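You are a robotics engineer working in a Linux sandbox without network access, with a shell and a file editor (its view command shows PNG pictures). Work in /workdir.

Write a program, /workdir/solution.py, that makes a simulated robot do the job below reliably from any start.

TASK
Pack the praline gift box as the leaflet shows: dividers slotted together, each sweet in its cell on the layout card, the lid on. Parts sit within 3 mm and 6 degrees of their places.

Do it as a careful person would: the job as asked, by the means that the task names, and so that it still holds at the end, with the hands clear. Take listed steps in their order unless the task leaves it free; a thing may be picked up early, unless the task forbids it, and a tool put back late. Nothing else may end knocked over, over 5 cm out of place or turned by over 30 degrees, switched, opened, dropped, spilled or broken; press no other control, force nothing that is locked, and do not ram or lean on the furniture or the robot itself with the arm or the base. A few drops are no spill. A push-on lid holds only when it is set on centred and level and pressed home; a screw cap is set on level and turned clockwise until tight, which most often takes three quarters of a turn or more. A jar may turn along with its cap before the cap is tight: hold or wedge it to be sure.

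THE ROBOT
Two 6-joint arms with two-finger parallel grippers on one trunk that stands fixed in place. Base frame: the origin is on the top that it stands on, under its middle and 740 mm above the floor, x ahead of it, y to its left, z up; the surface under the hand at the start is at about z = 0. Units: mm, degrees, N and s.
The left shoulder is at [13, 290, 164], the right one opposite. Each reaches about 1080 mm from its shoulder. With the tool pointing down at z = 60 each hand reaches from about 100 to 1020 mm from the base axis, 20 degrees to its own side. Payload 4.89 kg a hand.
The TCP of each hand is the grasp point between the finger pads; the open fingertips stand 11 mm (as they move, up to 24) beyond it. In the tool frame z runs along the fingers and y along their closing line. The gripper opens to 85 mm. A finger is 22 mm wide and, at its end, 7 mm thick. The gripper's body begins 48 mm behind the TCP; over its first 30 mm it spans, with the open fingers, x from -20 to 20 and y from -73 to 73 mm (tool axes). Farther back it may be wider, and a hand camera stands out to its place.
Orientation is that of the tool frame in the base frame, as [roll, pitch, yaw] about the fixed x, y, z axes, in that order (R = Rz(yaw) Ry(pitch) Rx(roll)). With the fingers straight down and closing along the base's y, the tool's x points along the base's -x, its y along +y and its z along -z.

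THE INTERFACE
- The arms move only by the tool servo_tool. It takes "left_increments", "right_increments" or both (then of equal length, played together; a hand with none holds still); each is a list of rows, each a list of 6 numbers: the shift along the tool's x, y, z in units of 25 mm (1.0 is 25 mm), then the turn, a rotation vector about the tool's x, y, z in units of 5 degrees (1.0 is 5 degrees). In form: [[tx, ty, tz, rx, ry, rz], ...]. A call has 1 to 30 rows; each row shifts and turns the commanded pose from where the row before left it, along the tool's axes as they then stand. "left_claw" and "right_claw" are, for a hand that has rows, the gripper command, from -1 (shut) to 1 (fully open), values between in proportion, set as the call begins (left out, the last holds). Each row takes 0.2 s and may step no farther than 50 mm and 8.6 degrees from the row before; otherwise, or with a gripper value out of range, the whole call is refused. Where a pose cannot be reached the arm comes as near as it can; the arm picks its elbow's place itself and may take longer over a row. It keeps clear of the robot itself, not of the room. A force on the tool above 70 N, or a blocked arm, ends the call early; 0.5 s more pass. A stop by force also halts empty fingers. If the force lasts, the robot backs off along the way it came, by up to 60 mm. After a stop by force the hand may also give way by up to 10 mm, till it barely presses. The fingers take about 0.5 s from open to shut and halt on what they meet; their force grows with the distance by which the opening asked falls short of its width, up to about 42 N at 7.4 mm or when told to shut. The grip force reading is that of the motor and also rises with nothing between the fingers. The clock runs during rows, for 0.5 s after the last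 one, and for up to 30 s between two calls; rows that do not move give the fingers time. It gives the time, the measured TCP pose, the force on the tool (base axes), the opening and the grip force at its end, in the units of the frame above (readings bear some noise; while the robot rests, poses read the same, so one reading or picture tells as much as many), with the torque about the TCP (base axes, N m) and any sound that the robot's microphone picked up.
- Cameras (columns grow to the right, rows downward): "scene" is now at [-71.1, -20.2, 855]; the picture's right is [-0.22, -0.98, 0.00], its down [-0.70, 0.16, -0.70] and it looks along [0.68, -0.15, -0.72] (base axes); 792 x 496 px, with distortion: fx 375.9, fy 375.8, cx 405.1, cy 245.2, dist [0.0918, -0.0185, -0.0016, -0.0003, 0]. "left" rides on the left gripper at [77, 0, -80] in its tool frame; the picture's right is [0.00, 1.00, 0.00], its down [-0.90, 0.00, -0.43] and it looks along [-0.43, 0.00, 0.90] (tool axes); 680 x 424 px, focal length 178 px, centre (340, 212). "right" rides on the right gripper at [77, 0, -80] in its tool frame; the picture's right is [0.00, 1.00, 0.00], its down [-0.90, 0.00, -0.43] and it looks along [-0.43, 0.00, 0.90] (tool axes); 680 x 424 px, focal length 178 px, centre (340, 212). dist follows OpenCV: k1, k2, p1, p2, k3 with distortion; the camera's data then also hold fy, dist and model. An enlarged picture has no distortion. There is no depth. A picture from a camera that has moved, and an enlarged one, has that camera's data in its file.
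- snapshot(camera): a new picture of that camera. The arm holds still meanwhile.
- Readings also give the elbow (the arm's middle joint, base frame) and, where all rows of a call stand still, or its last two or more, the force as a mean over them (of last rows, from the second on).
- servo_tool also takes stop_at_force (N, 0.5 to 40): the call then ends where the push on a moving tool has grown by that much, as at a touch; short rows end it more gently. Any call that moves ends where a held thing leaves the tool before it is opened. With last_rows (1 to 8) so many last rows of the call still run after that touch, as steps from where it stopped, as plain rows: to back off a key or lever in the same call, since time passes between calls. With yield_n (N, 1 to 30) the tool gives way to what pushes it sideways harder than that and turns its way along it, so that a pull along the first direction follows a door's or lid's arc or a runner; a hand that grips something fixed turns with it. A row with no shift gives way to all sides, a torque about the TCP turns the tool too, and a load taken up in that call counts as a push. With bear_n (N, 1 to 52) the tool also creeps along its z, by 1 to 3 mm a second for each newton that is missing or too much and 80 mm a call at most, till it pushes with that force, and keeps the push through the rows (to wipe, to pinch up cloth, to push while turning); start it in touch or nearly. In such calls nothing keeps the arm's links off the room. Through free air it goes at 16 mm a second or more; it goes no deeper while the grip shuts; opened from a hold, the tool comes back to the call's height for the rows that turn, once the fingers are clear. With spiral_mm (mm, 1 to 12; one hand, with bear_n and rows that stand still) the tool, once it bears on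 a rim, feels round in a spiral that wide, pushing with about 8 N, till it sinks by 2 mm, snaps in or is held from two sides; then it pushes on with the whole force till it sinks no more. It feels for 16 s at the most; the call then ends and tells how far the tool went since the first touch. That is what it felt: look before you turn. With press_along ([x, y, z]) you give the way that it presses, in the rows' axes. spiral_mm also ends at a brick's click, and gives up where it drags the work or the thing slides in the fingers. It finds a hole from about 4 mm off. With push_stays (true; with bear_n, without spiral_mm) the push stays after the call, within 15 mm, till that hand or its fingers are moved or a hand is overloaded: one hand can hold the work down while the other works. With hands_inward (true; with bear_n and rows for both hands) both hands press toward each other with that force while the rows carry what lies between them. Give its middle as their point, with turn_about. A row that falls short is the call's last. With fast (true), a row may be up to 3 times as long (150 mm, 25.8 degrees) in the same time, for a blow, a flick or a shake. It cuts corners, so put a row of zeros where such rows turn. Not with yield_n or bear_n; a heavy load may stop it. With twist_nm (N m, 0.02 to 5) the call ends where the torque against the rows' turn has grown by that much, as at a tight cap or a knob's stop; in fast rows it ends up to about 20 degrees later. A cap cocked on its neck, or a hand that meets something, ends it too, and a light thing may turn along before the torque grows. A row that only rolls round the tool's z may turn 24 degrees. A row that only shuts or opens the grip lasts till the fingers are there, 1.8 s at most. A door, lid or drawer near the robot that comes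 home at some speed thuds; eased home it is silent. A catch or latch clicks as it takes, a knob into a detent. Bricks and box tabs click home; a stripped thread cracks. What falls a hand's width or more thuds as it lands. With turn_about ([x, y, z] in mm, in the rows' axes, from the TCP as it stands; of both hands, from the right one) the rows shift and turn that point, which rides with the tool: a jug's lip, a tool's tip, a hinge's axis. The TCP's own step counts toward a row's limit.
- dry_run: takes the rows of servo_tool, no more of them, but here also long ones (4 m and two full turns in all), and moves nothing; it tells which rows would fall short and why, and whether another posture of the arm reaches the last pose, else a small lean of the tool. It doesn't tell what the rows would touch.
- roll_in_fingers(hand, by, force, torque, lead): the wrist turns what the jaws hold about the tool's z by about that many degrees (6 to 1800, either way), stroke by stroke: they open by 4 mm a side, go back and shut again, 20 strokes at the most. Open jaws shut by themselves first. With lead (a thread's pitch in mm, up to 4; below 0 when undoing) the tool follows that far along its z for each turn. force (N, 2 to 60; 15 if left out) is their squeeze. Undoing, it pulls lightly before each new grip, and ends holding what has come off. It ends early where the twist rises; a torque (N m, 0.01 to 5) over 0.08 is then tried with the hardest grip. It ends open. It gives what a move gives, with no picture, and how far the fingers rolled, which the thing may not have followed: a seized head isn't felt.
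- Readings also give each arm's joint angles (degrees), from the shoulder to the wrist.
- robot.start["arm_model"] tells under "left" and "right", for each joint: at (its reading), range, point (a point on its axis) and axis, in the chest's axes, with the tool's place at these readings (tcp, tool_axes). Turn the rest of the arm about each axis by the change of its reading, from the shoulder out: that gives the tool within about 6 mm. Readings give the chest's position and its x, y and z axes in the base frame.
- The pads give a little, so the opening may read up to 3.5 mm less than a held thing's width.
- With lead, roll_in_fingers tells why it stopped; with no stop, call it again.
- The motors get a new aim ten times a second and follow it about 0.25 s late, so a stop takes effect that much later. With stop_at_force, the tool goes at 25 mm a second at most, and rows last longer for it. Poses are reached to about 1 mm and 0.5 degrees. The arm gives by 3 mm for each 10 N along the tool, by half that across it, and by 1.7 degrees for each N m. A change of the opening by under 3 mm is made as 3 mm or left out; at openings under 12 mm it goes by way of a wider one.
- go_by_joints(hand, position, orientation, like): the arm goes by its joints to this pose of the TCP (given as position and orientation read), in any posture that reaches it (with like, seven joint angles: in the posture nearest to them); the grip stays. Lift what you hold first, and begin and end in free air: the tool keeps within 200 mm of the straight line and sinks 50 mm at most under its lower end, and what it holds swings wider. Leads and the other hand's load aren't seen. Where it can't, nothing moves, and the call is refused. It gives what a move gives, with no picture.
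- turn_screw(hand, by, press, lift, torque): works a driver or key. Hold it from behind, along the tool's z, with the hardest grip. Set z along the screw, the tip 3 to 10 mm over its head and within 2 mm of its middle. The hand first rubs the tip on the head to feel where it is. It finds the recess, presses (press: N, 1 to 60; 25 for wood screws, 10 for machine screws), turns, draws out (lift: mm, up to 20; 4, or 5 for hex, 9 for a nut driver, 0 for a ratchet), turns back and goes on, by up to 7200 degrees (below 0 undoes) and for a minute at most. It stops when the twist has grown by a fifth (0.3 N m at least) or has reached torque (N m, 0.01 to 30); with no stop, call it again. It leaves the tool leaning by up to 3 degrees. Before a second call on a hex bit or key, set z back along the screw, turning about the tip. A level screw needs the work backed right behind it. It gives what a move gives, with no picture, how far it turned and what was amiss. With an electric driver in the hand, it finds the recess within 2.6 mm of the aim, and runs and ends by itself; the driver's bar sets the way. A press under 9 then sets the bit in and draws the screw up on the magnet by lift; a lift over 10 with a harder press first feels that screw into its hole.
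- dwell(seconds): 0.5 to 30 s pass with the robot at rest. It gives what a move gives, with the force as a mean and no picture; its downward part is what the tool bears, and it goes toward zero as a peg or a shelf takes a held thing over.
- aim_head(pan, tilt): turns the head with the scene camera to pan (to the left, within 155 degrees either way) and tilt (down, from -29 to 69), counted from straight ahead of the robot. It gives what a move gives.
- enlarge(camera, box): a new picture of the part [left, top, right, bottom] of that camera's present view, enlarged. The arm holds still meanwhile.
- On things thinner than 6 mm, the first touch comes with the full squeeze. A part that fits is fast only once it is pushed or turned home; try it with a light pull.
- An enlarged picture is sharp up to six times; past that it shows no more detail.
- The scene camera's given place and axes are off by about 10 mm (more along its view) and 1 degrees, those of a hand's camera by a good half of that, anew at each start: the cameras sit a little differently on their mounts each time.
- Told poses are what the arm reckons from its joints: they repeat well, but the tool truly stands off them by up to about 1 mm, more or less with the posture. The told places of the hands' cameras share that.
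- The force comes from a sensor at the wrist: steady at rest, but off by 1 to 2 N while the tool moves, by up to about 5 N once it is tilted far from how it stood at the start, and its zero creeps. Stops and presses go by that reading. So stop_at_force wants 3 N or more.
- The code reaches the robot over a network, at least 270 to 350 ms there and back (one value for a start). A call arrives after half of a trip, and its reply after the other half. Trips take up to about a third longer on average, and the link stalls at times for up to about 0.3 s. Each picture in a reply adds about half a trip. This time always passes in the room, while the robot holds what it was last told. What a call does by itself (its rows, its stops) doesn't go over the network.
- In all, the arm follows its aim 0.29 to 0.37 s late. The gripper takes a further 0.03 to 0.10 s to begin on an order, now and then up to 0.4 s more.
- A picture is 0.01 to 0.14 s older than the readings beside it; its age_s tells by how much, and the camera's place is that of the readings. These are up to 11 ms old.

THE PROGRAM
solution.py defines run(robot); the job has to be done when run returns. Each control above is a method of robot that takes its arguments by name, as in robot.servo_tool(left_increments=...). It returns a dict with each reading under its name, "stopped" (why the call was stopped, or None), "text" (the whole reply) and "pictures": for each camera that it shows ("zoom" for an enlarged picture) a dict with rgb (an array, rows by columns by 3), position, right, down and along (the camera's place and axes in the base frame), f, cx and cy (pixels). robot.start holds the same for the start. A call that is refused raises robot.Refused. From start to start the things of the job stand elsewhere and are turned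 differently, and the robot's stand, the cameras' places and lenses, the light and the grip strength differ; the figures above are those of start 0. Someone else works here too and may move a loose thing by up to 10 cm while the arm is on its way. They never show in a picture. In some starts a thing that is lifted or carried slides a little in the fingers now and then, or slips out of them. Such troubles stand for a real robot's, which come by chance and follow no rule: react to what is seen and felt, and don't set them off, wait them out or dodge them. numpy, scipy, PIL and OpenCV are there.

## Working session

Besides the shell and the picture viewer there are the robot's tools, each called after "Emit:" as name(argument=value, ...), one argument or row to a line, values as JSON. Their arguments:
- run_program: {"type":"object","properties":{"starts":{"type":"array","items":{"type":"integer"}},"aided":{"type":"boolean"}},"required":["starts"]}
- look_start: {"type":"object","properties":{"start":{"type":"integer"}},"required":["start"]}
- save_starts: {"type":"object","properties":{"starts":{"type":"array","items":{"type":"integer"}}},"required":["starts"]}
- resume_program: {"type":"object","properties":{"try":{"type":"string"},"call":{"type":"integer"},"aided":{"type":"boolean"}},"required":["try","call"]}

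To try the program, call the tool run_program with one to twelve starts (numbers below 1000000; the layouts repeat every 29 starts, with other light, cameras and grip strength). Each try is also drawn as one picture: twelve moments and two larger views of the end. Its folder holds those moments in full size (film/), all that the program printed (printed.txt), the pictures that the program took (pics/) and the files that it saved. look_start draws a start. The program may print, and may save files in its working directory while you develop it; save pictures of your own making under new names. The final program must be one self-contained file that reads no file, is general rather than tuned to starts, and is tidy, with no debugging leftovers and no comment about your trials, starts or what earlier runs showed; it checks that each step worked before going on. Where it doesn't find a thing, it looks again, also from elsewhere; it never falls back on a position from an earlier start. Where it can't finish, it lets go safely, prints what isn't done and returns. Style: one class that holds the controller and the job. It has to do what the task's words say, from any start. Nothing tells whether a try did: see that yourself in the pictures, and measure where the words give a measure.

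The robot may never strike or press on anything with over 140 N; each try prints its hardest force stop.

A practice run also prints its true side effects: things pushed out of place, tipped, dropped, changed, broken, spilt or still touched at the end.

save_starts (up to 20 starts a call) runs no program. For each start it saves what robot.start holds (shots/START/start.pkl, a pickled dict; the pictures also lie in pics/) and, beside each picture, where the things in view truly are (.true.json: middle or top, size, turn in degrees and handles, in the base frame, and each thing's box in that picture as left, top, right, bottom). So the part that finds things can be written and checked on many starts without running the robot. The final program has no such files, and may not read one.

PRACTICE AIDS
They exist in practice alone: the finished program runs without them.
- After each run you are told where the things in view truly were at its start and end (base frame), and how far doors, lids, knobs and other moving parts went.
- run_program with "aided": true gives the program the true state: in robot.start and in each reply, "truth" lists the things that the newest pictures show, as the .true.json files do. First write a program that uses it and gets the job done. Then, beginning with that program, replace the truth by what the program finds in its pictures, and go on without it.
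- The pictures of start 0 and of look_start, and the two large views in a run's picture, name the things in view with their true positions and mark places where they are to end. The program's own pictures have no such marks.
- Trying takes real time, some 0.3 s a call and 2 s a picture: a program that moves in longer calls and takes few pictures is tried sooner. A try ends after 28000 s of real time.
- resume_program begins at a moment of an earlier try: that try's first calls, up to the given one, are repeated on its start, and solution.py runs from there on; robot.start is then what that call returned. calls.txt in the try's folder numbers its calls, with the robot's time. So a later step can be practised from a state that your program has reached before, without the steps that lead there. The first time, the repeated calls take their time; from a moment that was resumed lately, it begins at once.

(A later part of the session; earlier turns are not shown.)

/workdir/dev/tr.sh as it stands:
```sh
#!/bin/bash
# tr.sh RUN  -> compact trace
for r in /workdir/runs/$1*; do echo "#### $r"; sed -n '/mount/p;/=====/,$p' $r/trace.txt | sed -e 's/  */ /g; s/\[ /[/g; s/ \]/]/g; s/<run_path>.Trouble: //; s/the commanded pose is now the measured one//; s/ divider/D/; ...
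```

```bash
cd /workdir && dev/tr.sh 025_start1 | grep -v -e 'm box 1 True' -e spot | cut -c1-125 | head -230
```

```text
#### /workdir/runs/025_start1
[36 #20] mount [-3.14 -5. 6.85 0.67 0.56 0.85] table -0.67
[63 #41] ===== longD
[65 #42] recog longD 0.63 err [1.1 0.9 -0.7 0.3]
[65 #42] m longD 1 True 0.99 moved [-0.8 -0.1 0. -0.3] err [0.3 0.7 -0.7 -0.]
[65 #42] grip longD [0. 0. 34.] lean 0 room 49
[67 #43] m longD 2 True 0.97 moved [-0.1 0.1 0.3 -0.] err [0.2 0.8 -0.4 -0.]
[70 #43] lower 15.7 -> 15.4 [-0.2, -0.1, 0.1]
[71 #43] gap 0 -> 1.9 27.7
[75 #44] inhand 1.9 28.0 0.77 slid [3.8 -0.4 0. -0. -0. -0.] err [-0.2 -0. -0. 0.3] -> err [3.6 0.4 -0. 0.3]
[79 #45] inhand 1.9 27.7 0.81 slid [-4.4 0. 0. 0. 0. -0.] err [4. 1.1 -0.3 -0.2] -> err [-0.4 1.1 -0.3 -0.2]
[85 #46] inhand 1.9 27.7 0.82 slid [0.2 -0. -0. 0. 0. -0.] err [-0.1 0.5 -0.5 0.3] -> err [0.1 0.5 -0.5 0.3]
[85 #46] set_down off [0.3 -0.3 23.2 -0.4 0. -0.2]
[86 #46] lower 26.2 -> 22.7 [-0.7, -0.6, 0.5]
[87 #46] gap 15 -> 14.8 0.0
[90 #47] m longD 1 True 0.94 moved [0.5 -0.5 0. -0.2] err [0.3 0.3 -0.7 0.3]
[90 #47] IN PLACE longD True [0.2 0. 0. -0.2]
[90 #47] ===== longD
[92 #48] recog longD 0.64 err [0.7 0.8 -0.7 0.]
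[92 #48] m longD 1 True 1.00 moved [-0.6 -0.2 0. -0.] err [0.1 0.6 -0.7 0.]
[92 #48] grip longD [0. 0. 34.] lean 0 room 49
[94 #49] m longD 2 True 0.98 moved [-0.1 0.1 -0.3 0.] err [0.1 0.7 -0.9 0.]
[96 #49] lower 16.0 -> 15.8 [-0.3, -0.1, 0.4]
[97 #49] gap 0 -> 1.9 27.8
[99 #49] STOP stopped in row 2 (right hand): the held thing left the tool; 
[99 #49] LET GO stopped in row 2 (right hand): the held thing left the tool; 
[100 #49] gap 10.0 -> 10.0 0.1
[103 #50] recog longD 0.66 err [-0.7 0.3 -0.7 0.4]
[103 #50] m longD 1 True 1.00 moved [1.2 -0.1 0. -0.4] err [0.5 0.2 -0.7 -0.1]
[103 #50] grip longD [0. 0. 34.] lean 0 room 49
[105 #51] m longD 2 True 0.83 moved [-0.2 0.3 -0.4 -0.1] err [0.3 0.4 -1.1 -0.1]
[107 #51] lower 16.1 -> 16.3 [-0.2, 0.3, 0.1]
[108 #51] gap 0 -> 1.9 28.0
[111 #51] STOP stopped in row 7 (right hand): the held thing left the tool; 
[111 #51] LET GO stopped in row 7 (right hand): the held thing left the tool; 
[112 #51] gap 10.0 -> 10.0 0.1
[115 #52] recog longD 0.18 err [-77.6 16. 2.3 -17.] TILT 9
[118 #54] recog longD 0.82 err [2.4 -0. 2.3 0.6] TILT 9
[120 #55] recog longD 0.58 err [0.9 0.4 2.3 0.3] TILT 9
[120 #55] m longD 1 True 0.96 moved [-0.1 0.1 0. -0.4] err [0.8 0.5 2.3 -0.1] TILT 9
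[120 #55] grip longD [0. 0. 34.] lean 0 room 49
[122 #56] m longD 2 True 0.93 moved [0.3 -0.1 3.7 0.1] err [1.1 0.4 6. -0.1] TILT 9
[124 #56] lower 16.6 -> 17.2 [-0.1, 0.2, 0.2]
[125 #56] gap 0 -> 1.9 28.2
[129 #57] inhand 1.9 28.0 0.76 slid [5.7 -0.5 0. 0. -0. -0.] err [1.3 0.3 5.6 -0.2] TILT 8 -> err [7. 0.7 5.6 -0.2] TILT 8
[137 #58] inhand 1.9 27.9 0.70 slid [0.6 0. 0. 0. -0. 0.] err [6.5 1. 5.4 0.3] TILT 8 -> err [7.1 1. 5.4 0.3] TILT 8
[137 #58] set_down off [0.3 0.3 23. 0.3 0. -0.2]
[138 #58] lower 26.0 -> 16.9 [-0.8, -0.2, 1.4]
[141 #59] inhand 1.9 28.0 0.77 slid [-6. -0. 0. 0. 0. -0.] err [7.6 0.9 5.6 -0.1] TILT 8 -> err [1.6 1. 5.6 -0.1] TILT 8
[145 #60] inhand 1.9 28.2 0.79 slid [-0.1 0.1 0. -0. 0. -0.] err [2. 0.9 5.1 -0.3] TILT 8 -> err [1.9 0.8 5.1 -0.3] TILT 8
[145 #60] set_down off [-0. -0.2 22.8 -0. 0. 0.3]
[146 #60] lower 25.8 -> 17.7 [-0.8, -0.4, 1.5]
[149 #61] inhand 1.9 28.1 0.77 slid [-6.2 -0.1 -0. -0. -0. 0.] err [1.7 0.8 5.8 0.2] TILT 8 -> err [-4.5 0.9 5.8 0.2] TILT 8
[151 #62] inhand 1.9 28.3 0.80 slid [-1.6 0. 0. 0. -0. 0.] err [-4.6 1.2 5.7 0.3] TILT 8 -> err [-6.2 1.2 5.7 0.3] TILT 8
[153 #63] inhand 1.9 28.3 0.81 slid [-2.4 0. 0. 0. -0. -0.] err [-6.3 1. 5.8 0.2] TILT 8 -> err [-8.7 0.9 5.8 0.2] TILT 8
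[157 #64] inhand 1.9 27.9 0.82 slid [-0.3 -0. 0. 0. 0. 0.] err [-8.8 0.2 5.5 -0.3] TILT 8 -> err [-9.1 0.3 5.5 -0.3] TILT 8
[157 #64] set_down off [-0.3 0.4 23.1 -0.1 0.1 0.2]
[158 #64] lower 26.1 -> 3.5 [-0.9, -0.7, 0.8]
[161 #65] inhand 1.9 28.4 0.82 slid [-0.1 -0. -0. -0. -0. -0.] err [-9.3 1.1 5.7 -0.3] TILT 8 -> err [-9.4 1.1 5.7 -0.3] TILT
[161 #65] set_down off [-0.4 0.2 22.4 -0.1 0.1 0.2]
[162 #65] lower 25.4 -> 3.2 [-1.2, 0.6, 1.2]
[165 #66] inhand 1.9 27.9 0.81 slid [0.4 0. 0. 0. -0. -0.] err [-9.5 0.4 5.3 0.4] TILT 8 -> err [-9.1 0.4 5.3 0.4] TILT 8
[167 #67] inhand 1.9 28.3 0.80 slid [-1.3 0. 0. -0. -0. 0.] err [-9. 0.4 5.1 0.4] TILT 8 -> err [-10.3 0.4 5.1 0.4] TILT 8
[169 #68] inhand 1.9 28.1 0.84 slid [-0.1 -0. 0. -0. -0. -0.] err [-10.1 0.4 5. 0.4] TILT 8 -> err [-10.2 0.4 5. 0.4] TILT 8
[169 #68] set_down off [-0.3 -0.1 22.7 0.3 -0.1 -0.1]
[170 #68] lower 25.7 -> 3.8 [-1.2, -0.9, 1.5]
[171 #68] LET GO the longD did not go all the way down
[177 #69] set_down off [0.3 -0.3 12. -0.1 0. -0.1]
[178 #69] lower 15.0 -> 11.1 [-1.2, 0.6, 1.3]
[179 #69] gap 15 -> 14.8 0.0
[182 #70] recog longD 0.54 err [1.4 0.9 -1.7 -0.4] TILT 4
[186 #72] recog longD 0.57 err [-3.9 1. -1.7 0.3] TILT 4
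[189 #73] recog longD 0.58 err [1.7 0.7 -1.7 -0.1] TILT 4
[189 #73] m longD 1 True 0.94 moved [-0.8 0.1 0. -0.2] err [1. 0.8 -1.7 -0.3] TILT 4
[189 #73] grip longD [0. 0. 34.] lean 0 room 49
[191 #74] m longD 2 True 0.85 moved [-0.6 0.1 -1.6 -0.] err [0.3 0.9 -3.2 -0.3] TILT 4
[195 #74] lower 15.7 -> 15.1 [-1.3, -0.7, -0.2]
[196 #74] gap 0 -> 1.9 27.9
[200 #75] inhand 1.9 27.5 0.73 slid [5.3 -0.3 0. -0. 0. 0.] err [0.3 0.2 -3.7 0.4] TILT 5 -> err [5.6 0.6 -3.7 0.4] TILT 5
[205 #76] inhand 1.9 28.0 0.68 slid [4.8 0. 0. -0. 0. -0.] err [5.5 1.1 -3.8 0.4] TILT 4 -> err [10.2 1.1 -3.8 0.4] TILT 4
[207 #77] inhand 1.9 27.2 0.64 slid [4.2 -0. -0. -0. 0. 0.] err [9.9 1.2 -3.7 0.4] TILT 4 -> err [14.2 1.3 -3.7 0.4] TILT 4
[210 #78] inhand 1.9 27.5 0.63 slid [0.6 0. -0. 0. 0. -0.] err [14.2 0.7 -3.5 0.3] TILT 4 -> err [14.8 0.7 -3.5 0.3] TILT 4
[213 #79] inhand 1.9 27.9 0.65 slid [1. -0.1 0. -0. -0. -0.] err [14.7 1. -3.5 0.3] TILT 4 -> err [15.7 1.1 -3.5 0.3] TILT 4
[213 #79] set_down off [0.6 0.2 23.1 -0. 0. -0.]
[214 #79] lower 26.1 -> 20.4 [-0.4, 0.9, 1.6]
[215 #79] gap 15 -> 14.8 0.1
[218 #80] m longD 1 True 0.68 moved [1.9 -0.8 0. 0.6] err [17.1 0. -0.7 0.9] TILT 8
[218 #80] IN PLACE longD True [1.8 -0.8 0. 0.6]
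[218 #80] ===== shortD
[220 #81] recog shortD 0.74 err [-0. 0.8 -0.7 0.5]
[220 #81] m shortD 1 True 1.00 moved [-0.2 -0.3 0. -0.5] err [-0.2 0.5 -0.7 -0.]
[222 #82] face shortD [0.82 0.] err [-0.2 0.5 -0.7 -0.]
[222 #82] grip shortD [-16. 0. 34.] lean 0 room 49
[224 #83] m shortD 2 True 1.00 moved [0. 0.1 -0.2 -0.] err [-0.1 0.6 -0.9 -0.]
[226 #83] lower 16.3 -> 16.5 [-1.0, -0.2, 0.0]
[227 #83] gap 0 -> 1.9 27.7
[231 #84] inhand 1.9 27.4 0.99 slid [0. -0.4 0. -0. -0. -0.] err [-0.2 -0.2 -0.3 -0.4] -> err [-0.2 0.2 -0.3 -0.4]
[235 #85] inhand 1.9 27.5 0.84 slid [-0. 0. -0. 0. 0. -0.] err [-0.5 -0.1 -0.6 0.1] -> err [-0.5 -0.1 -0.6 0.1]
[235 #85] set_down off [-0.4 -0.5 23.1 -0. 0.1 -0.1]
[236 #85] lower 26.1 -> 4.9 [-0.9, 0.1, 1.3]
[239 #86] inhand 1.9 27.7 0.94 slid [0. 0. 0. 0. -0. -0.] err [0.3 -0.1 -0.7 -0.4] -> err [0.3 -0.1 -0.7 -0.4]
[243 #87] inhand 1.9 27.5 0.83 slid [-0. 0. -0. 0. 0. 0.] err [0.5 0.8 -0.6 0.1] -> err [0.5 0.7 -0.6 0.1]
[243 #87] set_down off [0.4 0.3 23. 0. -0.1 -0.2]
[244 #87] lower 26.0 -> 23.1 [-0.1, 0.1, 0.5]
[245 #87] gap 15 -> 14.8 0.0
[248 #88] m shortD 1 True 0.76 moved [0.5 -0.1 0. -0.2] err [0.6 0.4 -0.7 0.]
[248 #88] IN PLACE shortD True [0.1 0.1 0. -0.2]
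[248 #88] ===== shortD
[250 #89] recog shortD 0.73 err [-0. 0.6 -0.7 1.]
[250 #89] m shortD 1 True 1.00 moved [0.3 -0.1 0. -1.] err [0.3 0.4 -0.7 -0.]
[252 #90] face shortD [0.85 0.] err [0.3 0.4 -0.7 -0.]
[252 #90] grip shortD [-16. 0. 34.] lean 0 room 49
[254 #91] m shortD 2 True 0.86 moved [-2. 0.1 -8.6 -0.1] err [-1.8 0.6 -9.3 -0.1]
[257 #91] lower 15.7 -> 9.6 [-0.5, -0.6, 1.0]
[257 #91] LET GO the fingers met something over the shortD
[258 #91] gap 29.9 -> 30.0 0.2
[261 #92] recog shortD 0.72 err [0.5 0.9 -0.7 0.5]
[261 #92] m shortD 1 True 1.00 moved [-0.3 -0.1 0. -0.5] err [0.2 0.8 -0.7 0.]
[263 #93] face shortD [0.88 0.] err [0.2 0.8 -0.7 0.]
[263 #93] grip shortD [-16. 0. 34.] lean 0 room 49
[265 #94] m shortD 2 True 0.97 moved [-0.1 0. 0.1 -0.1] err [0.2 0.8 -0.6 -0.]
[267 #94] lower 15.6 -> 15.1 [-0.7, 0.2, 0.4]
[268 #94] gap 0 -> 1.9 27.2
[272 #95] inhand 1.9 27.4 0.92 slid [0.5 -0.4 0. 0. -0. -0.] err [0.6 0.1 2.7 0.2] TILT 2 -> err [1.1 0.5 2.7 0.2] TILT 2
[272 #95] set_down off [0.5 -0.4 23.4 -0.1 -0.1 -0.]
[273 #95] lower 26.4 -> 15.1 [-0.3, 0.4, 1.6]
[276 #96] inhand 1.9 27.7 0.90 slid [-5.4 -0. 0. 0. 0. -0.] err [1.2 0.4 3.2 0.2] TILT 2 -> err [-4.2 0.5 3.2 0.2] TILT 2
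[278 #97] inhand 1.9 27.6 0.92 slid [3.6 0.1 -0. -0. 0. 0.] err [-4.6 0.7 2.9 0.2] TILT 2 -> err [-1. 0.7 2.9 0.2] TILT 2
[280 #98] inhand 1.9 27.3 0.93 slid [4.2 -0. 0. 0. -0. 0.] err [-0.4 0.7 2.9 0.2] TILT 3 -> err [3.8 0.7 2.9 0.2] TILT 3
[284 #99] inhand 1.9 27.7 0.92 slid [-4.8 -0. 0. 0. -0. -0.] err [3.4 0.3 2.7 0.2] TILT 2 -> err [-1.4 0.2 2.7 0.2] TILT 2
[288 #100] inhand 1.9 27.9 0.92 slid [-2.3 0. 0. -0. 0. 0.] err [-1.6 0.5 3.3 0.3] TILT 2 -> err [-3.9 0.4 3.3 0.3] TILT 2
[292 #101] inhand 1.9 27.8 0.92 slid [4.8 -0. 0. -0. 0. 0.] err [-3.8 0. 3.6 0.2] TILT 3 -> err [1. 0.1 3.6 0.2] TILT 3
[294 #102] inhand 1.9 27.2 0.88 slid [-0. 0. 0. -0. 0. 0.] err [1.1 0.1 2.5 0.2] TILT 2 -> err [1.1 0.1 2.5 0.2] TILT 2
[294 #102] set_down off [0.3 0.2 23.2 0. -0.2 0.]
[295 #102] lower 26.2 -> 15.1 [-0.2, -0.7, 1.2]
[298 #103] inhand 1.9 27.4 0.92 slid [-3.4 -0. -0. -0. 0. 0.] err [1.5 -0. 3.1 0.2] TILT 3 -> err [-1.9 0. 3.1 0.2] TILT 3
[304 #104] inhand 1.9 27.5 0.92 slid [-0.2 0. 0. 0. 0. 0.] err [-2.3 -0. 2.8 0.4] TILT 2 -> err [-2.4 -0.1 2.8 0.4] TILT 2
[304 #104] set_down off [-0.3 0.5 22.5 0.2 0.1 0.1]
[305 #104] lower 25.5 -> 5.9 [0.1, 0.0, 0.0]
[308 #105] inhand 1.9 27.3 0.94 slid [-2. -0. -0. -0. -0. -0.] err [-2.6 -0.2 2.2 0.4] TILT 2 -> err [-4.6 -0.2 2.2 0.4] TILT
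[314 #106] inhand 1.9 27.3 0.94 slid [5.6 0. 0. 0. 0. 0.] err [-4.8 0.5 3. 0.3] TILT 2 -> err [0.8 0.5 3. 0.3] TILT 2
[324 #107] inhand 1.9 27.4 0.91 slid [0. -0. -0. -0. -0. -0.] err [1.2 -0. 3. 0.3] TILT 2 -> err [1.2 -0. 3. 0.3] TILT 2
[324 #107] set_down off [-0.4 -0.1 22.7 0. 0.1 0.1]
[325 #107] lower 25.7 -> 13.5 [-0.6, -0.5, 1.0]
[328 #108] inhand 1.9 27.4 0.90 slid [-0.1 0. 0. -0. 0. 0.] err [0.9 -0.1 2.5 0.3] TILT 2 -> err [0.8 -0.2 2.5 0.3] TILT 2
[328 #108] set_down off [0.1 -0. 23.2 0. 0.1 0.1]
[329 #108] lower 26.2 -> 14.9 [-0.9, -0.4, 1.2]
[330 #108] LET GO the shortD did not go all the way down
[335 #109] set_down off [-0. 0.1 11.9 -0.1 -0.1 -0.]
[336 #109] lower 14.9 -> 9.2 [-0.6, 0.0, 0.7]
[337 #109] gap 15 -> 14.8 0.1
[340 #110] recog shortD 0.74 err [0.4 0.5 -0.7 0.5]
[340 #110] m shortD 1 True 1.00 moved [-0.3 -0.1 0. -0.7] err [0.1 0.4 -0.7 -0.2]
[342 #111] face shortD [0.77 0.04] err [0.1 0.4 -0.7 -0.2]
[342 #111] grip shortD [-16. 0. 34.] lean 0 room 49
[344 #112] m shortD 2 True 0.98 moved [-0.1 0.2 -0. -0.] err [0. 0.6 -0.7 -0.2]
[347 #112] lower 15.9 -> 16.2 [-0.7, -0.3, 0.0]
[348 #112] gap 0 -> 1.9 27.6
[352 #113] inhand 1.9 27.4 0.96 slid [0. -0.4 -0. 0. -0. -0.] err [0.5 -0.5 0.4 -0.1] TILT 1 -> err [0.6 -0. 0.4 -0.1] TILT 1
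[356 #114] inhand 1.9 27.9 0.93 slid [-0. -0. 0. 0. -0. 0.] err [1. 0.3 0.5 0.4] TILT 1 -> err [0.9 0.3 0.5 0.4] TILT 1
[356 #114] set_down off [0.2 0.5 23.2 0.2 -0.1 0.2]
[357 #114] lower 26.2 -> 23.0 [0.3, -0.2, 1.0]
[358 #114] gap 15 -> 14.8 0.0
[361 #115] m shortD 1 True 0.81 moved [-0.3 0.2 0. 0.1] err [0.5 -0. -0.7 0.3]
[361 #115] IN PLACE shortD True [-0.4 0.4 0. 0.1]
[361 #115] ===== dark
[363 #116] recog dark 0.89 err [0.1 0.6 -0.7 0.]
[363 #116] m dark 1 True 1.00 moved [-0.6 -0.2 0. 0.] err [-0.1 1.2 -0.7 0.]
[363 #116] grip dark [0. 0. 36.] lean 0 room 36
[365 #117] m dark 2 True 0.92 moved [0. -0.1 2. 0.] err [-0.1 1.2 1.3 0.]
[367 #117] lower 18.7 -> 18.5 [-1.0, -0.5, -0.9]
[368 #117] gap 24 -> 25.2 2.8
[369 #117] STOP stopped in row 3 (right hand): the held thing left the tool; 
[369 #117] LET GO stopped in row 3 (right hand): the held thing left the tool; 
[370 #117] gap 34.0 -> 34.0 0.0
[373 #118] recog dark 0.89 err [-0.1 0.7 -0.7 -0.]
[373 #118] m dark 1 True 1.00 moved [-0.6 -0.3 0. 0.] err [-0.4 1.3 -0.7 -0.]
[373 #118] grip dark [0. 0. 36.] lean 0 room 36
[375 #119] m dark 2 True 0.90 moved [0.1 -0.1 1.9 0.] err [-0.5 1.2 1.2 -0.]
[378 #119] lower 19.5 -> 20.2 [-1.2, -0.8, -1.0]
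[379 #119] gap 24 -> 25.6 3.9
[383 #120] inhand 25.6 3.9 0.76 slid [-1.8 -0.3 2.1 -0. 0. -0.] err [-0.2 1. 0.5 0.] -> err [0.4 -0.7 -1.6 0.]
[386 #121] inhand 25.6 3.7 0.72 slid [0.2 0. 0. -0. -0. 0.] err [0.6 -0.6 -0.6 0.] TILT 1 -> err [0.5 -0.4 -0.6 0.] TILT 1
[386 #121] set_down off [-0.5 -0.7 23. 0.3 0.3 -0.1]
[387 #121] lower 13.6 -> 13.7 [-0.3, -0.3, -0.1]
[388 #121] gap 32 -> 31.9 0.1
[391 #122] m dark 1 True 1.00 moved [-2. -1.3 0. -0.] err [-0. 1.1 -0.7 0.]
[391 #122] IN PLACE dark True [-1.5 -1.5 0. 0.]
[391 #122] ===== white
[393 #123] recog white 0.86 err [0.6 0.5 -0.7 11.3]
[393 #123] m white 1 True 0.78 moved [-0.4 0.3 0. -10.4] err [0.1 0.7 -0.7 1.]
[393 #123] grip white [0. 0. 38.] lean 0 room 51
[395 #124] m white 2 True 0.78 moved [0. -0. 1.7 -0.6] err [0.2 0.6 1.1 0.3]
[397 #124] lower 15.8 -> 15.5 [-0.2, 0.7, -0.5]
[398 #124] gap 20 -> 22.1 4.6
[401 #124] STOP stopped in row 4 (right hand): the held thing left the tool; 
[401 #124] LET GO stopped in row 4 (right hand): the held thing left the tool; 
[402 #124] gap 29.9 -> 30.0 0.1
[405 #125] recog white 0.50 err [-13.6 8. -0.7 4.6] TILT 90
[408 #127] recog white 0.59 err [-72.2 131.3 -0.7 -4.8] TILT 90
[409 #128] recog white 0.32 err [35.8 118.2 -0.7 -0.9] TILT 90
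[412 #130] recog white 0.71 err [111.5 -44.1 -0.7 -1.] TILT 90
[414 #131] recog white 0.25 err [100.7 -49.6 -0.7 6.4] TILT 90
[417 #133] recog white 0.64 err [5.1 -13.6 -0.7 36.5] TILT 90
[420 #134] recog white 0.57 err [0.1 -12.7 -0.7 -34.8] TILT 90
[424 #136] recog white 0.62 err [111.8 -128.9 -0.7 4.6] TILT 90
[426 #137] recog white 0.46 err [120.5 -117. -0.7 6.5] TILT 90
[431 #140] recog white 0.70 err [4.1 -16.5 -0.7 19.6] TILT 90
[431 #140] LET GO could not m the white
[432 #140] gap 95.2 -> 85.2 0.0
[435 #141] recog white 0.54 err [-0.1 -12.8 -0.7 -42.2] TILT 90
[438 #143] recog white 0.65 err [112.2 -76.6 -0.7 2.8] TILT 90
[441 #144] recog white 0.39 err [119.2 -67.5 -0.7 10.3] TILT 90
[445 #146] recog white 0.66 err [3.9 -14.4 -0.7 34.6] TILT 90
[448 #147] recog white 0.55 err [0.3 -12.6 -0.7 44.] TILT 90
[451 #149] recog white 0.66 err [112.3 -45.6 -0.7 0.8] TILT 90
[453 #150] recog white 0.43 err [119.7 -31.9 -0.7 -27.3] TILT 90
[456 #152] recog white 0.63 err [5.1 -14. -0.7 34.6] TILT 90
[456 #152] LET GO could not m the white
[457 #152] gap 95.2 -> 85.2 0.1
[460 #153] recog white 0.58 err [2.5 -14.3 -0.7 23.4] TILT 90
[463 #155] recog white 0.60 err [111.7 -103.8 -0.7 4.6] TILT 90
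[464 #156] recog white 0.60 err [111.7 -104.4 -0.7 4.6] TILT 90
[465 #157] recog white 0.58 err [111.9 -103.8 -0.7 4.6] TILT 90
[468 #159] recog white 0.70 err [112.1 -46.3 -0.7 2.8] TILT 90
[470 #160] recog white 0.41 err [119.3 -32.2 -0.7 -19.8] TILT 90
[473 #162] recog white 0.62 err [6.6 -14.7 -0.7 4.6] TILT 90
[476 #163] recog white 0.55 err [0.6 -12.5 -0.7 -44.1] TILT 90
[479 #165] recog white 0.63 err [111.6 -128.6 -0.7 4.6] TILT 90
[481 #166] recog white 0.46 err [120.3 -116.8 -0.7 2.8] TILT 90
```

```bash
cd /workdir && wc -l src/*.py && cat build.sh
```

```text
  173 src/a_geom.py
  307 src/b_vision.py
  146 src/c_models.py
  523 src/d_job.py
   94 src/z_dev.py
 1243 total
#!/bin/bash
cd /workdir
cat src/a_geom.py src/b_vision.py src/c_models.py src/d_job.py > solution.py
[ "$1" = dev ] && cat src/z_dev.py >> solution.py
[ -n "$2" ] && cat $2 >> solution.py
python3 -c "import ast;ast.parse(open('solution.py').read())" && wc -l solution.py
```

```bash
cd /workdir && cat src/a_geom.py src/c_models.py
```

```text
"""Packs the praline gift box: dividers, sweets and lid, by one arm and its hand camera.

Lengths are in mm, angles in degrees, forces in N. A pose is a 4 x 4 matrix in the base frame;
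a thing's own frame lies in the middle of its foot, with x along its length.
"""
from itertools import product
from types import SimpleNamespace as Bag

import cv2
import numpy as np
from numpy.linalg import inv, norm
from scipy.optimize import linear_sum_assignment
from scipy.spatial import ConvexHull, KDTree
from scipy.spatial.transform import Rotation

# ---------------------------------------------------------------- geometry

UP = np.array([0., 0., 1.])


def turn(vector):
    return Rotation.from_rotvec(vector, degrees=True).as_matrix()


def frame(position=(0, 0, 0), rotation=np.eye(3)):
    pose = np.eye(4)
    pose[:3, :3], pose[:3, 3] = rotation, position
    return pose


def flat(x, y, z, yaw=0):
    return frame((x, y, z), turn([0, 0, yaw]))


def raised(pose, height):
    return frame(height * UP) @ pose


def twist(six):
    """The pose made of a shift and a rotation vector."""
    return frame(six[:3], turn(six[3:]))


def offset(start, end):
    """Shift and rotation vector that lead from one pose to another, in the first one's axes."""
    step = inv(start) @ end
    return np.r_[step[:3, 3], Rotation.from_matrix(step[:3, :3]).as_rotvec(degrees=True)]


def apply(pose, points):
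    return np.asarray(points, float) @ pose[:3, :3].T + pose[:3, 3]


def unit(vectors):
    return vectors / np.maximum(norm(vectors, axis=-1, keepdims=True), 1e-9)


def dot(a, b):
    return (a * b).sum(-1)


def wrap(angle, period=360):
    return (angle + period / 2) % period - period / 2


def bearing(vector):
    return np.degrees(np.arctan2(vector[1], vector[0]))


def yaw_of(pose):
    return bearing(pose[:, 0])


def level(pose):
    return flat(*pose[:3, 3], yaw_of(pose))


# ---------------------------------------------------------------- the arm

SIDES = {'left': -1, 'right': 1}
UPPER_ARM, FOREARM, WRIST_OFFSET, WRIST_LINK, TOOL_LENGTH = 425, 392, 134, 100, 242
FINGERTIP = 23.8        # how far the nearly shut fingers reach beyond the TCP
PAD_HALF_WIDTH = 11
FULL_GAP = 85
POINT_DOWN = frame(rotation=np.diag([1., -1., -1.]))
CAMERA = frame((77, 0, -80), turn([0, -25.43, 0]) @ turn([0, 0, 90]))       # in the tool frame, as designed


def shoulder(hand):
    return np.array([60., -420. * SIDES[hand], 164.])


def hold(x, y, z, yaw, tilt=0):
    """The tool pose with its fingertips over (x, y) and their lowest edge at the height z."""
    tips = flat(x, y, z + PAD_HALF_WIDTH * abs(np.sin(np.radians(tilt))), yaw)
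    return tips @ POINT_DOWN @ frame(rotation=turn([0, tilt, 0])) @ frame((0, 0, -FINGERTIP))


def posture(hand, poses):
    """Joint centres, heading and wrist roll of the arm, elbow up, for an array of tool poses."""
    base, tool = shoulder(hand), poses[:, :3, 2]
    flange = poses[:, :3, 3] - TOOL_LENGTH * tool
    x, y = (flange - base)[:, :2].T
    radius = np.hypot(x, y)
    heading = np.arctan2(y, x) - SIDES[hand] * np.arcsin(np.minimum(WRIST_OFFSET / radius, 1))
    ahead = np.c_[np.cos(heading), np.sin(heading), 0 * heading]
    across = np.cross(UP, ahead)
    link = unit(np.cross(tool, across))
    wrist = flange - WRIST_LINK * link
    far, high = dot(wrist - base, ahead), wrist[:, 2] - base[2]
    span = np.hypot(far, high)
    bend = (UPPER_ARM ** 2 + span ** 2 - FOREARM ** 2) / (2 * UPPER_ARM * span)
    pitch = (np.arctan2(high, far) + np.arccos(bend.clip(-1, 1)))[:, None]
    back = -poses[:, :3, 0]
    roll = np.degrees(np.arctan2(dot(np.cross(link, back), tool), dot(link, back)))
    slack = np.min([UPPER_ARM + FOREARM - 8 - span, radius - WRIST_OFFSET - 40,
                    3 * (170 - abs(roll))], axis=0)
    return Bag(base=base + 0 * wrist, elbow=base + UPPER_ARM * (np.cos(pitch) * ahead + np.sin(pitch) * UP),
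               wrist=wrist, flange=flange, link=link, inward=SIDES[hand] * across,
               heading=np.degrees(heading), roll=roll, slack=slack)


def clearance(hand, poses, obstacles):
    """For each tool pose, the room that the arm keeps from its limits, the table and the obstacle points."""
    poses = np.array(poses)
    arm = posture(hand, poses)
    inward, forearm_end = arm.inward, arm.wrist - WRIST_OFFSET * arm.inward

    def tool(x, y, z):
        return poses[:, :3] @ np.array([x, y, z, 1.])

    capsules = [(arm.base + k * inward, arm.elbow + k * inward, 58, 58) for k in (85, 175)]
    capsules += [(arm.elbow + k * inward, forearm_end + k * inward, 56, 42) for k in (-15, 50)]
    capsules += [(forearm_end - 20 * inward, arm.wrist, 47, 47),
                 (arm.wrist - 20 * arm.link, arm.flange, 47, 47),
                 (tool(0, 0, -TOOL_LENGTH - 20), tool(0, 0, -105), 47, 42),
                 (tool(0, -52, -45), tool(0, 52, -45), 24, 24),
                 (tool(30, 0, -100), tool(75, 0, -90), 24, 24)]
    room = arm.slack
    for start, end, first, last in capsules:
        room = np.min([room, start[:, 2] - first - 10, end[:, 2] - last - 10], axis=0)
        if len(obstacles):
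            axis, away = (end - start)[:, None], obstacles - start[:, None]
            share = (dot(away, axis) / dot(axis, axis)).clip(0, 1)
            distance = norm(away - share[..., None] * axis, axis=2) - first - share * (last - first)
            room = np.minimum(room, distance.min(1))
    return room


def finger_room(pose, gap, obstacles):
    """The room that the fingers keep from the obstacle points."""
    x, y, z = apply(inv(pose), obstacles).T
    thickness = np.where(z > FINGERTIP - 7, 7, 13)
    outside = np.c_[abs(x) - PAD_HALF_WIDTH, abs(y) - gap / 2 - thickness, z - FINGERTIP]
    return norm(outside.clip(0), axis=1).min(initial=99)


def sweep(hand, start, end, pace):
    """Tool poses along the straight way, turning the way round that the wrist allows."""
    leans, yaws = [], []
    for pose in (start, end):
        lean = unit(np.cross(-UP, pose[:3, 2])) * np.degrees(np.arccos(min(-pose[2, 2], 1)))
        leans.append(lean)
        yaws.append(yaw_of(turn(-lean) @ pose[:3, :3]))
    arm = posture(hand, np.array([start, end]))
    rough = wrap(arm.heading[1] - arm.heading[0]) - (arm.roll[1] - arm.roll[0])
    spin, tip = rough + wrap(yaws[1] - yaws[0] - rough), leans[1] - leans[0]
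    shift = end[:3, 3] - start[:3, 3]
    count = int(np.ceil(max(norm(shift) / pace, (abs(spin) + norm(tip)) / 8, 1) - 1e-6))
    return [frame(start[:3, 3] + k * shift, turn(leans[0] + k * tip)) @ flat(0, 0, 0, yaws[0] + k * spin) @ POINT_DOWN
            for k in np.arange(1, count + 1) / count]




# ---------------------------------------------------------------- the things of the job

MARBLE, PAPER, CREAM, SHADED = (.8, .79, .78), (.8, .8, .84), (1, .97, .89), (.75, .72, .64)
TAN, ORANGE, GOLD, FOIL = (.85, .75, .57), (.87, .48, .27), (.9, .73, .33), (.62, .44, .08)
WINE, SLATE, BROWN, DARK = (.42, .22, .31), (.29, .3, .32), (.48, .28, .19), (.2, .14, .13)
PINK, GREEN, BLUE = (.85, .4, .56), (.45, .64, .27), (.3, .39, .76)

MAT_TOP, BOARD_TOP, RACK_SLOT, RACK_TOP = 2, 3, 5, 11   # over the table
FLOOR, DIVIDER_TOP = 4, 24                              # over the box's foot
GUIDES, CROSSINGS = (18, -24), (-21, 21)                # where long and short dividers stand in the box
SHORT_MIDDLE, BAR_ROW = 13.5, -43.6
CELLS = [(x, y) for y in (39, -3) for x in (-42, 0, 42)]
SHEET = frame(rotation=turn([60, 0, 0]))                # the leaflet and the card lean back
DISCS = [(x, y, 1) for y in (148, 87) for x in (-66.7, 0, 66.7)]
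LAYOUT = {'dark praline': DARK, 'white praline': CREAM, 'raspberry praline': PINK,
          'pistachio praline': GREEN, 'foiled praline': GOLD, 'blueberry praline': BLUE}
DOME = [(12.3, 0), (13.5, 8), (13.4, 12), (12.5, 16), (10.5, 20), (7, 23), (2.5, 25)]


class Thing(Bag):
    __eq__ = object.__eq__


def thing_of(name, parts, ground, period, step, foot=0, margin=6, trim=(), marks=(), sure=0.72, key=None, **more):
    """A thing not yet found, which looks alike every period degrees and is searched for on a grid of this step.

    The edges of its parts are measured; its trim has no sharp shape and only helps to recognise it.
    Its key parts tell which way round it stands.
    """
    looks = [*parts, *trim]
    rims = [np.linspace(start, end, int(norm(end - start) / 10) + 2)
            for part in looks for start, end in part.edges if norm(end - start) > 15]
    body = np.vstack([*rims, skin(looks, ground, 0, 120)[0]])
    return Thing(name=name, parts=parts, looks=looks, key=key, ground=ground, period=period, step=step, foot=foot,
                 marks=np.vstack([marks_of(looks, ground, margin), *marks]), sure=sure, pose=None,
                 body=body, radius=norm(body[:, :2], axis=1).max(), height=body[:, 2].max(), **more)


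def rounded(length, width, top, radius, colour):
    corners = [(sx * (length / 2 - radius + radius * inset * np.cos(a)),
                sy * (width / 2 - radius + radius * inset * np.sin(a)), z)
               for sx, sy, a in product((-1, 1), (-1, 1), np.radians([0, 45, 90]))
               for inset, z in ((1, 0), (1, top - radius), (0.7, top - 0.3 * radius), (0.1, top))]
    return solid(corners, colour)


def bead(top, colour):
    return lathe([(4.5, top - 3), (4.2, top - 1.6), (2.5, top - 0.3)], colour, 10)


def the_mat():
    parts = [slab(225, 200, MAT_TOP - 0.1, ORANGE), slab(205, 180, MAT_TOP, TAN)]
    return thing_of('mat', parts, MARBLE, 180, 5, margin=12, sure=0.5)


def the_box():
    parts = [slab(138, 132, FLOOR - 0.1, WINE), slab(127, 121, FLOOR, SHADED, 2)]
    guides = []
    for side in (-1, 1):
        parts += [block((-65, 65), (59 * side, 62 * side), (2, 18), CREAM),
                  block((62 * side, 65 * side), (-60, 60), (2, 18), CREAM)]
        guides += [block((58 * side, 63 * side), (y + 1.4 * k, y + 4.4 * k), (2, 17), GOLD)
                   for y in GUIDES for k in (-1, 1)]
    rim = [slab(146, 140, 0.5, (.6, .52, .4)), slab(96, 90, FLOOR + 0.1, CREAM)]
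    return thing_of('box', parts + guides, TAN, 180, 3, MAT_TOP, 10, rim, sure=0.5, key=guides)


def the_rack():
    return thing_of('rack', [slab(150, 180, RACK_TOP, SLATE)], MARBLE, 180, 5, margin=12)


def divider(long, place):
    """Long dividers have their notches up, short ones down and towards one end."""
    half, notches = (61.5, CROSSINGS) if long else (45, [y - SHORT_MIDDLE for y in GUIDES[::-1]])
    back, middle, bevel, mouth = (0, 10, 18, 20) if long else (20, 10, 2, 0)
    parts = [block((-half, half), (-1, 1), (back, middle), GOLD)]
    for start, end in zip([-half - 1.35, *notches], [*notches, half + 1.35]):
        teeth = [(x, y, z) for z, gap in (((back + middle) / 2, 1.35), (bevel, 1.35), (mouth, 2.45)) for y in (-1, 1)
                 for x in (start + (gap if start > -half else 1.35), end - (gap if end < half else 1.35))]
        parts.append(solid(teeth, GOLD))
    holes = [block((x - 1.35, x + 1.35), (-1.1, 1.1), (6, 10), DARK) for x in notches]
    grips = [0] if long else [np.mean(notches), np.mean(notches) + 42]
    tips = [(side * x, 0, 19) for side in (-1, 1) for x in half + np.linspace(-14, 14, 40)]
    return thing_of(('long' if long else 'short') + ' divider', parts, SLATE, 180, 1.5, RACK_SLOT, 5, (), tips, 0.55,
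                    place=place, symmetry=180 if long else 360, key=None if long else holes, width=2, soft=False,
                    grips=[(x, 10, yaw) for x in grips for yaw in (0, 180)])


def sweet(name, parts, symmetry, width, grip_height, grip_yaws=range(0, 360, 30), trim=()):
    """A sweet; a round one has no symmetry angle."""
    return thing_of(name, parts, TAN, symmetry or 1, 2, BOARD_TOP, 8, trim, sure=0.62, place=None, symmetry=symmetry, width=width,
                    soft=True, grips=[(0, grip_height, yaw) for yaw in grip_yaws])


def the_pralines():
    return [sweet('raspberry praline', [lathe(DOME, PINK)], None, 27, 12),
            sweet('pistachio praline', [lathe([(13.5, 0), (13.5, 20.5), (11.5, 23)], GREEN)], None, 27, 15),
            sweet('blueberry praline', [lathe([(13.5, 0), (13.5, 20), (11.5, 22)], BLUE, 8), bead(24, CREAM)],
                  45, 25, 15, np.arange(22.5, 360, 45)),
            sweet('dark praline', [lathe(DOME, DARK)], None, 27, 12),
            sweet('foiled praline', [lathe(DOME, FOIL)], None, 27, 11),
            sweet('white praline', [rounded(23, 23, 22, 2.5, CREAM), bead(24, DARK)], 90, 23, 14, range(0, 360, 90))]


def the_bar():
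    stripes = [part for x in range(-40, 41, 10)
               for part in moved(flat(x, 0, 0, -22), [slab(1.5, 17, 24, CREAM, 22)])]
    return sweet('marzipan bar', [rounded(100, 20, 23, 2.5, BROWN)], 180, 20, 15, (0, 180), stripes)


def the_lid():
    parts = [slab(136.7, 130.7, 33, WINE), slab(137, 16, 33.15, GOLD), slab(16, 131, 33.15, GOLD)]
    bow = [rounded(68, 19, 50, 4, (.8, .64, .27))]
    return thing_of('lid', parts, MARBLE, 180, 4, margin=12, trim=bow, place=flat(0, 0, FLOOR), symmetry=180,
                    width=20, soft=False, grips=[(x, 38, yaw) for x in (0, -18, 18) for yaw in (0, 180)])


def sheet(name, width, height, prints):
    """A leaning sheet with its frame in the middle of its lower edge, and dark patches printed on it."""
    parts = [block((-width / 2, width / 2), (0, height), (-2, 0), PAPER)]
    parts += [block((x - a, x + a), (y - b, y + b), (0, 0.1 + 0.01 * k), colour)
              for k, (x, y, a, b, colour) in enumerate(prints)]
    return thing_of(name, moved(SHEET, parts), MARBLE, 360, 6, margin=0, sure=0.65)


def the_leaflet():
    lids = [(136, 46, 34, 34, WINE), (0, 52, 34, 31, WINE), (-134, 42, 22, 20, WINE), (130, 128, 22, 6, DARK)]
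    ribbons = [(136, 46, 34, 4, GOLD), (136, 46, 4, 34, GOLD), (0, 56, 34, 4, GOLD), (0, 52, 4, 31, GOLD)]
    return sheet('leaflet', 420, 306, lids + ribbons)


def the_card():
    discs = [(x, y, 16, 16, colour) for (x, y, _), colour in zip(DISCS, LAYOUT.values())]
    return sheet('layout card', 220, 206, [(0, 30, 80, 13, BROWN), (0, 188, 95, 6, (.5, .5, .53)), *discs])


def gripper(gap):
    """What the fingers hide from the hand camera at this opening, in the tool frame."""
    tip, parts = FINGERTIP - 13 * (max(gap - 20, 0) / 65) ** 2, []
    for side in (-1, 1):
        pad, knuckle = side * (gap / 2 + np.array([-0.5, 9])), side * (gap / 2 + np.array([0, 17]))
        parts += [block((-12, 12), pad, (tip - 40, tip + 1), UNKNOWN),
                  solid([*product((-15, 15), knuckle, [tip - 8]), *product((-22, 22), (0, 75 * side), [-60])], UNKNOWN)]
    return parts
```

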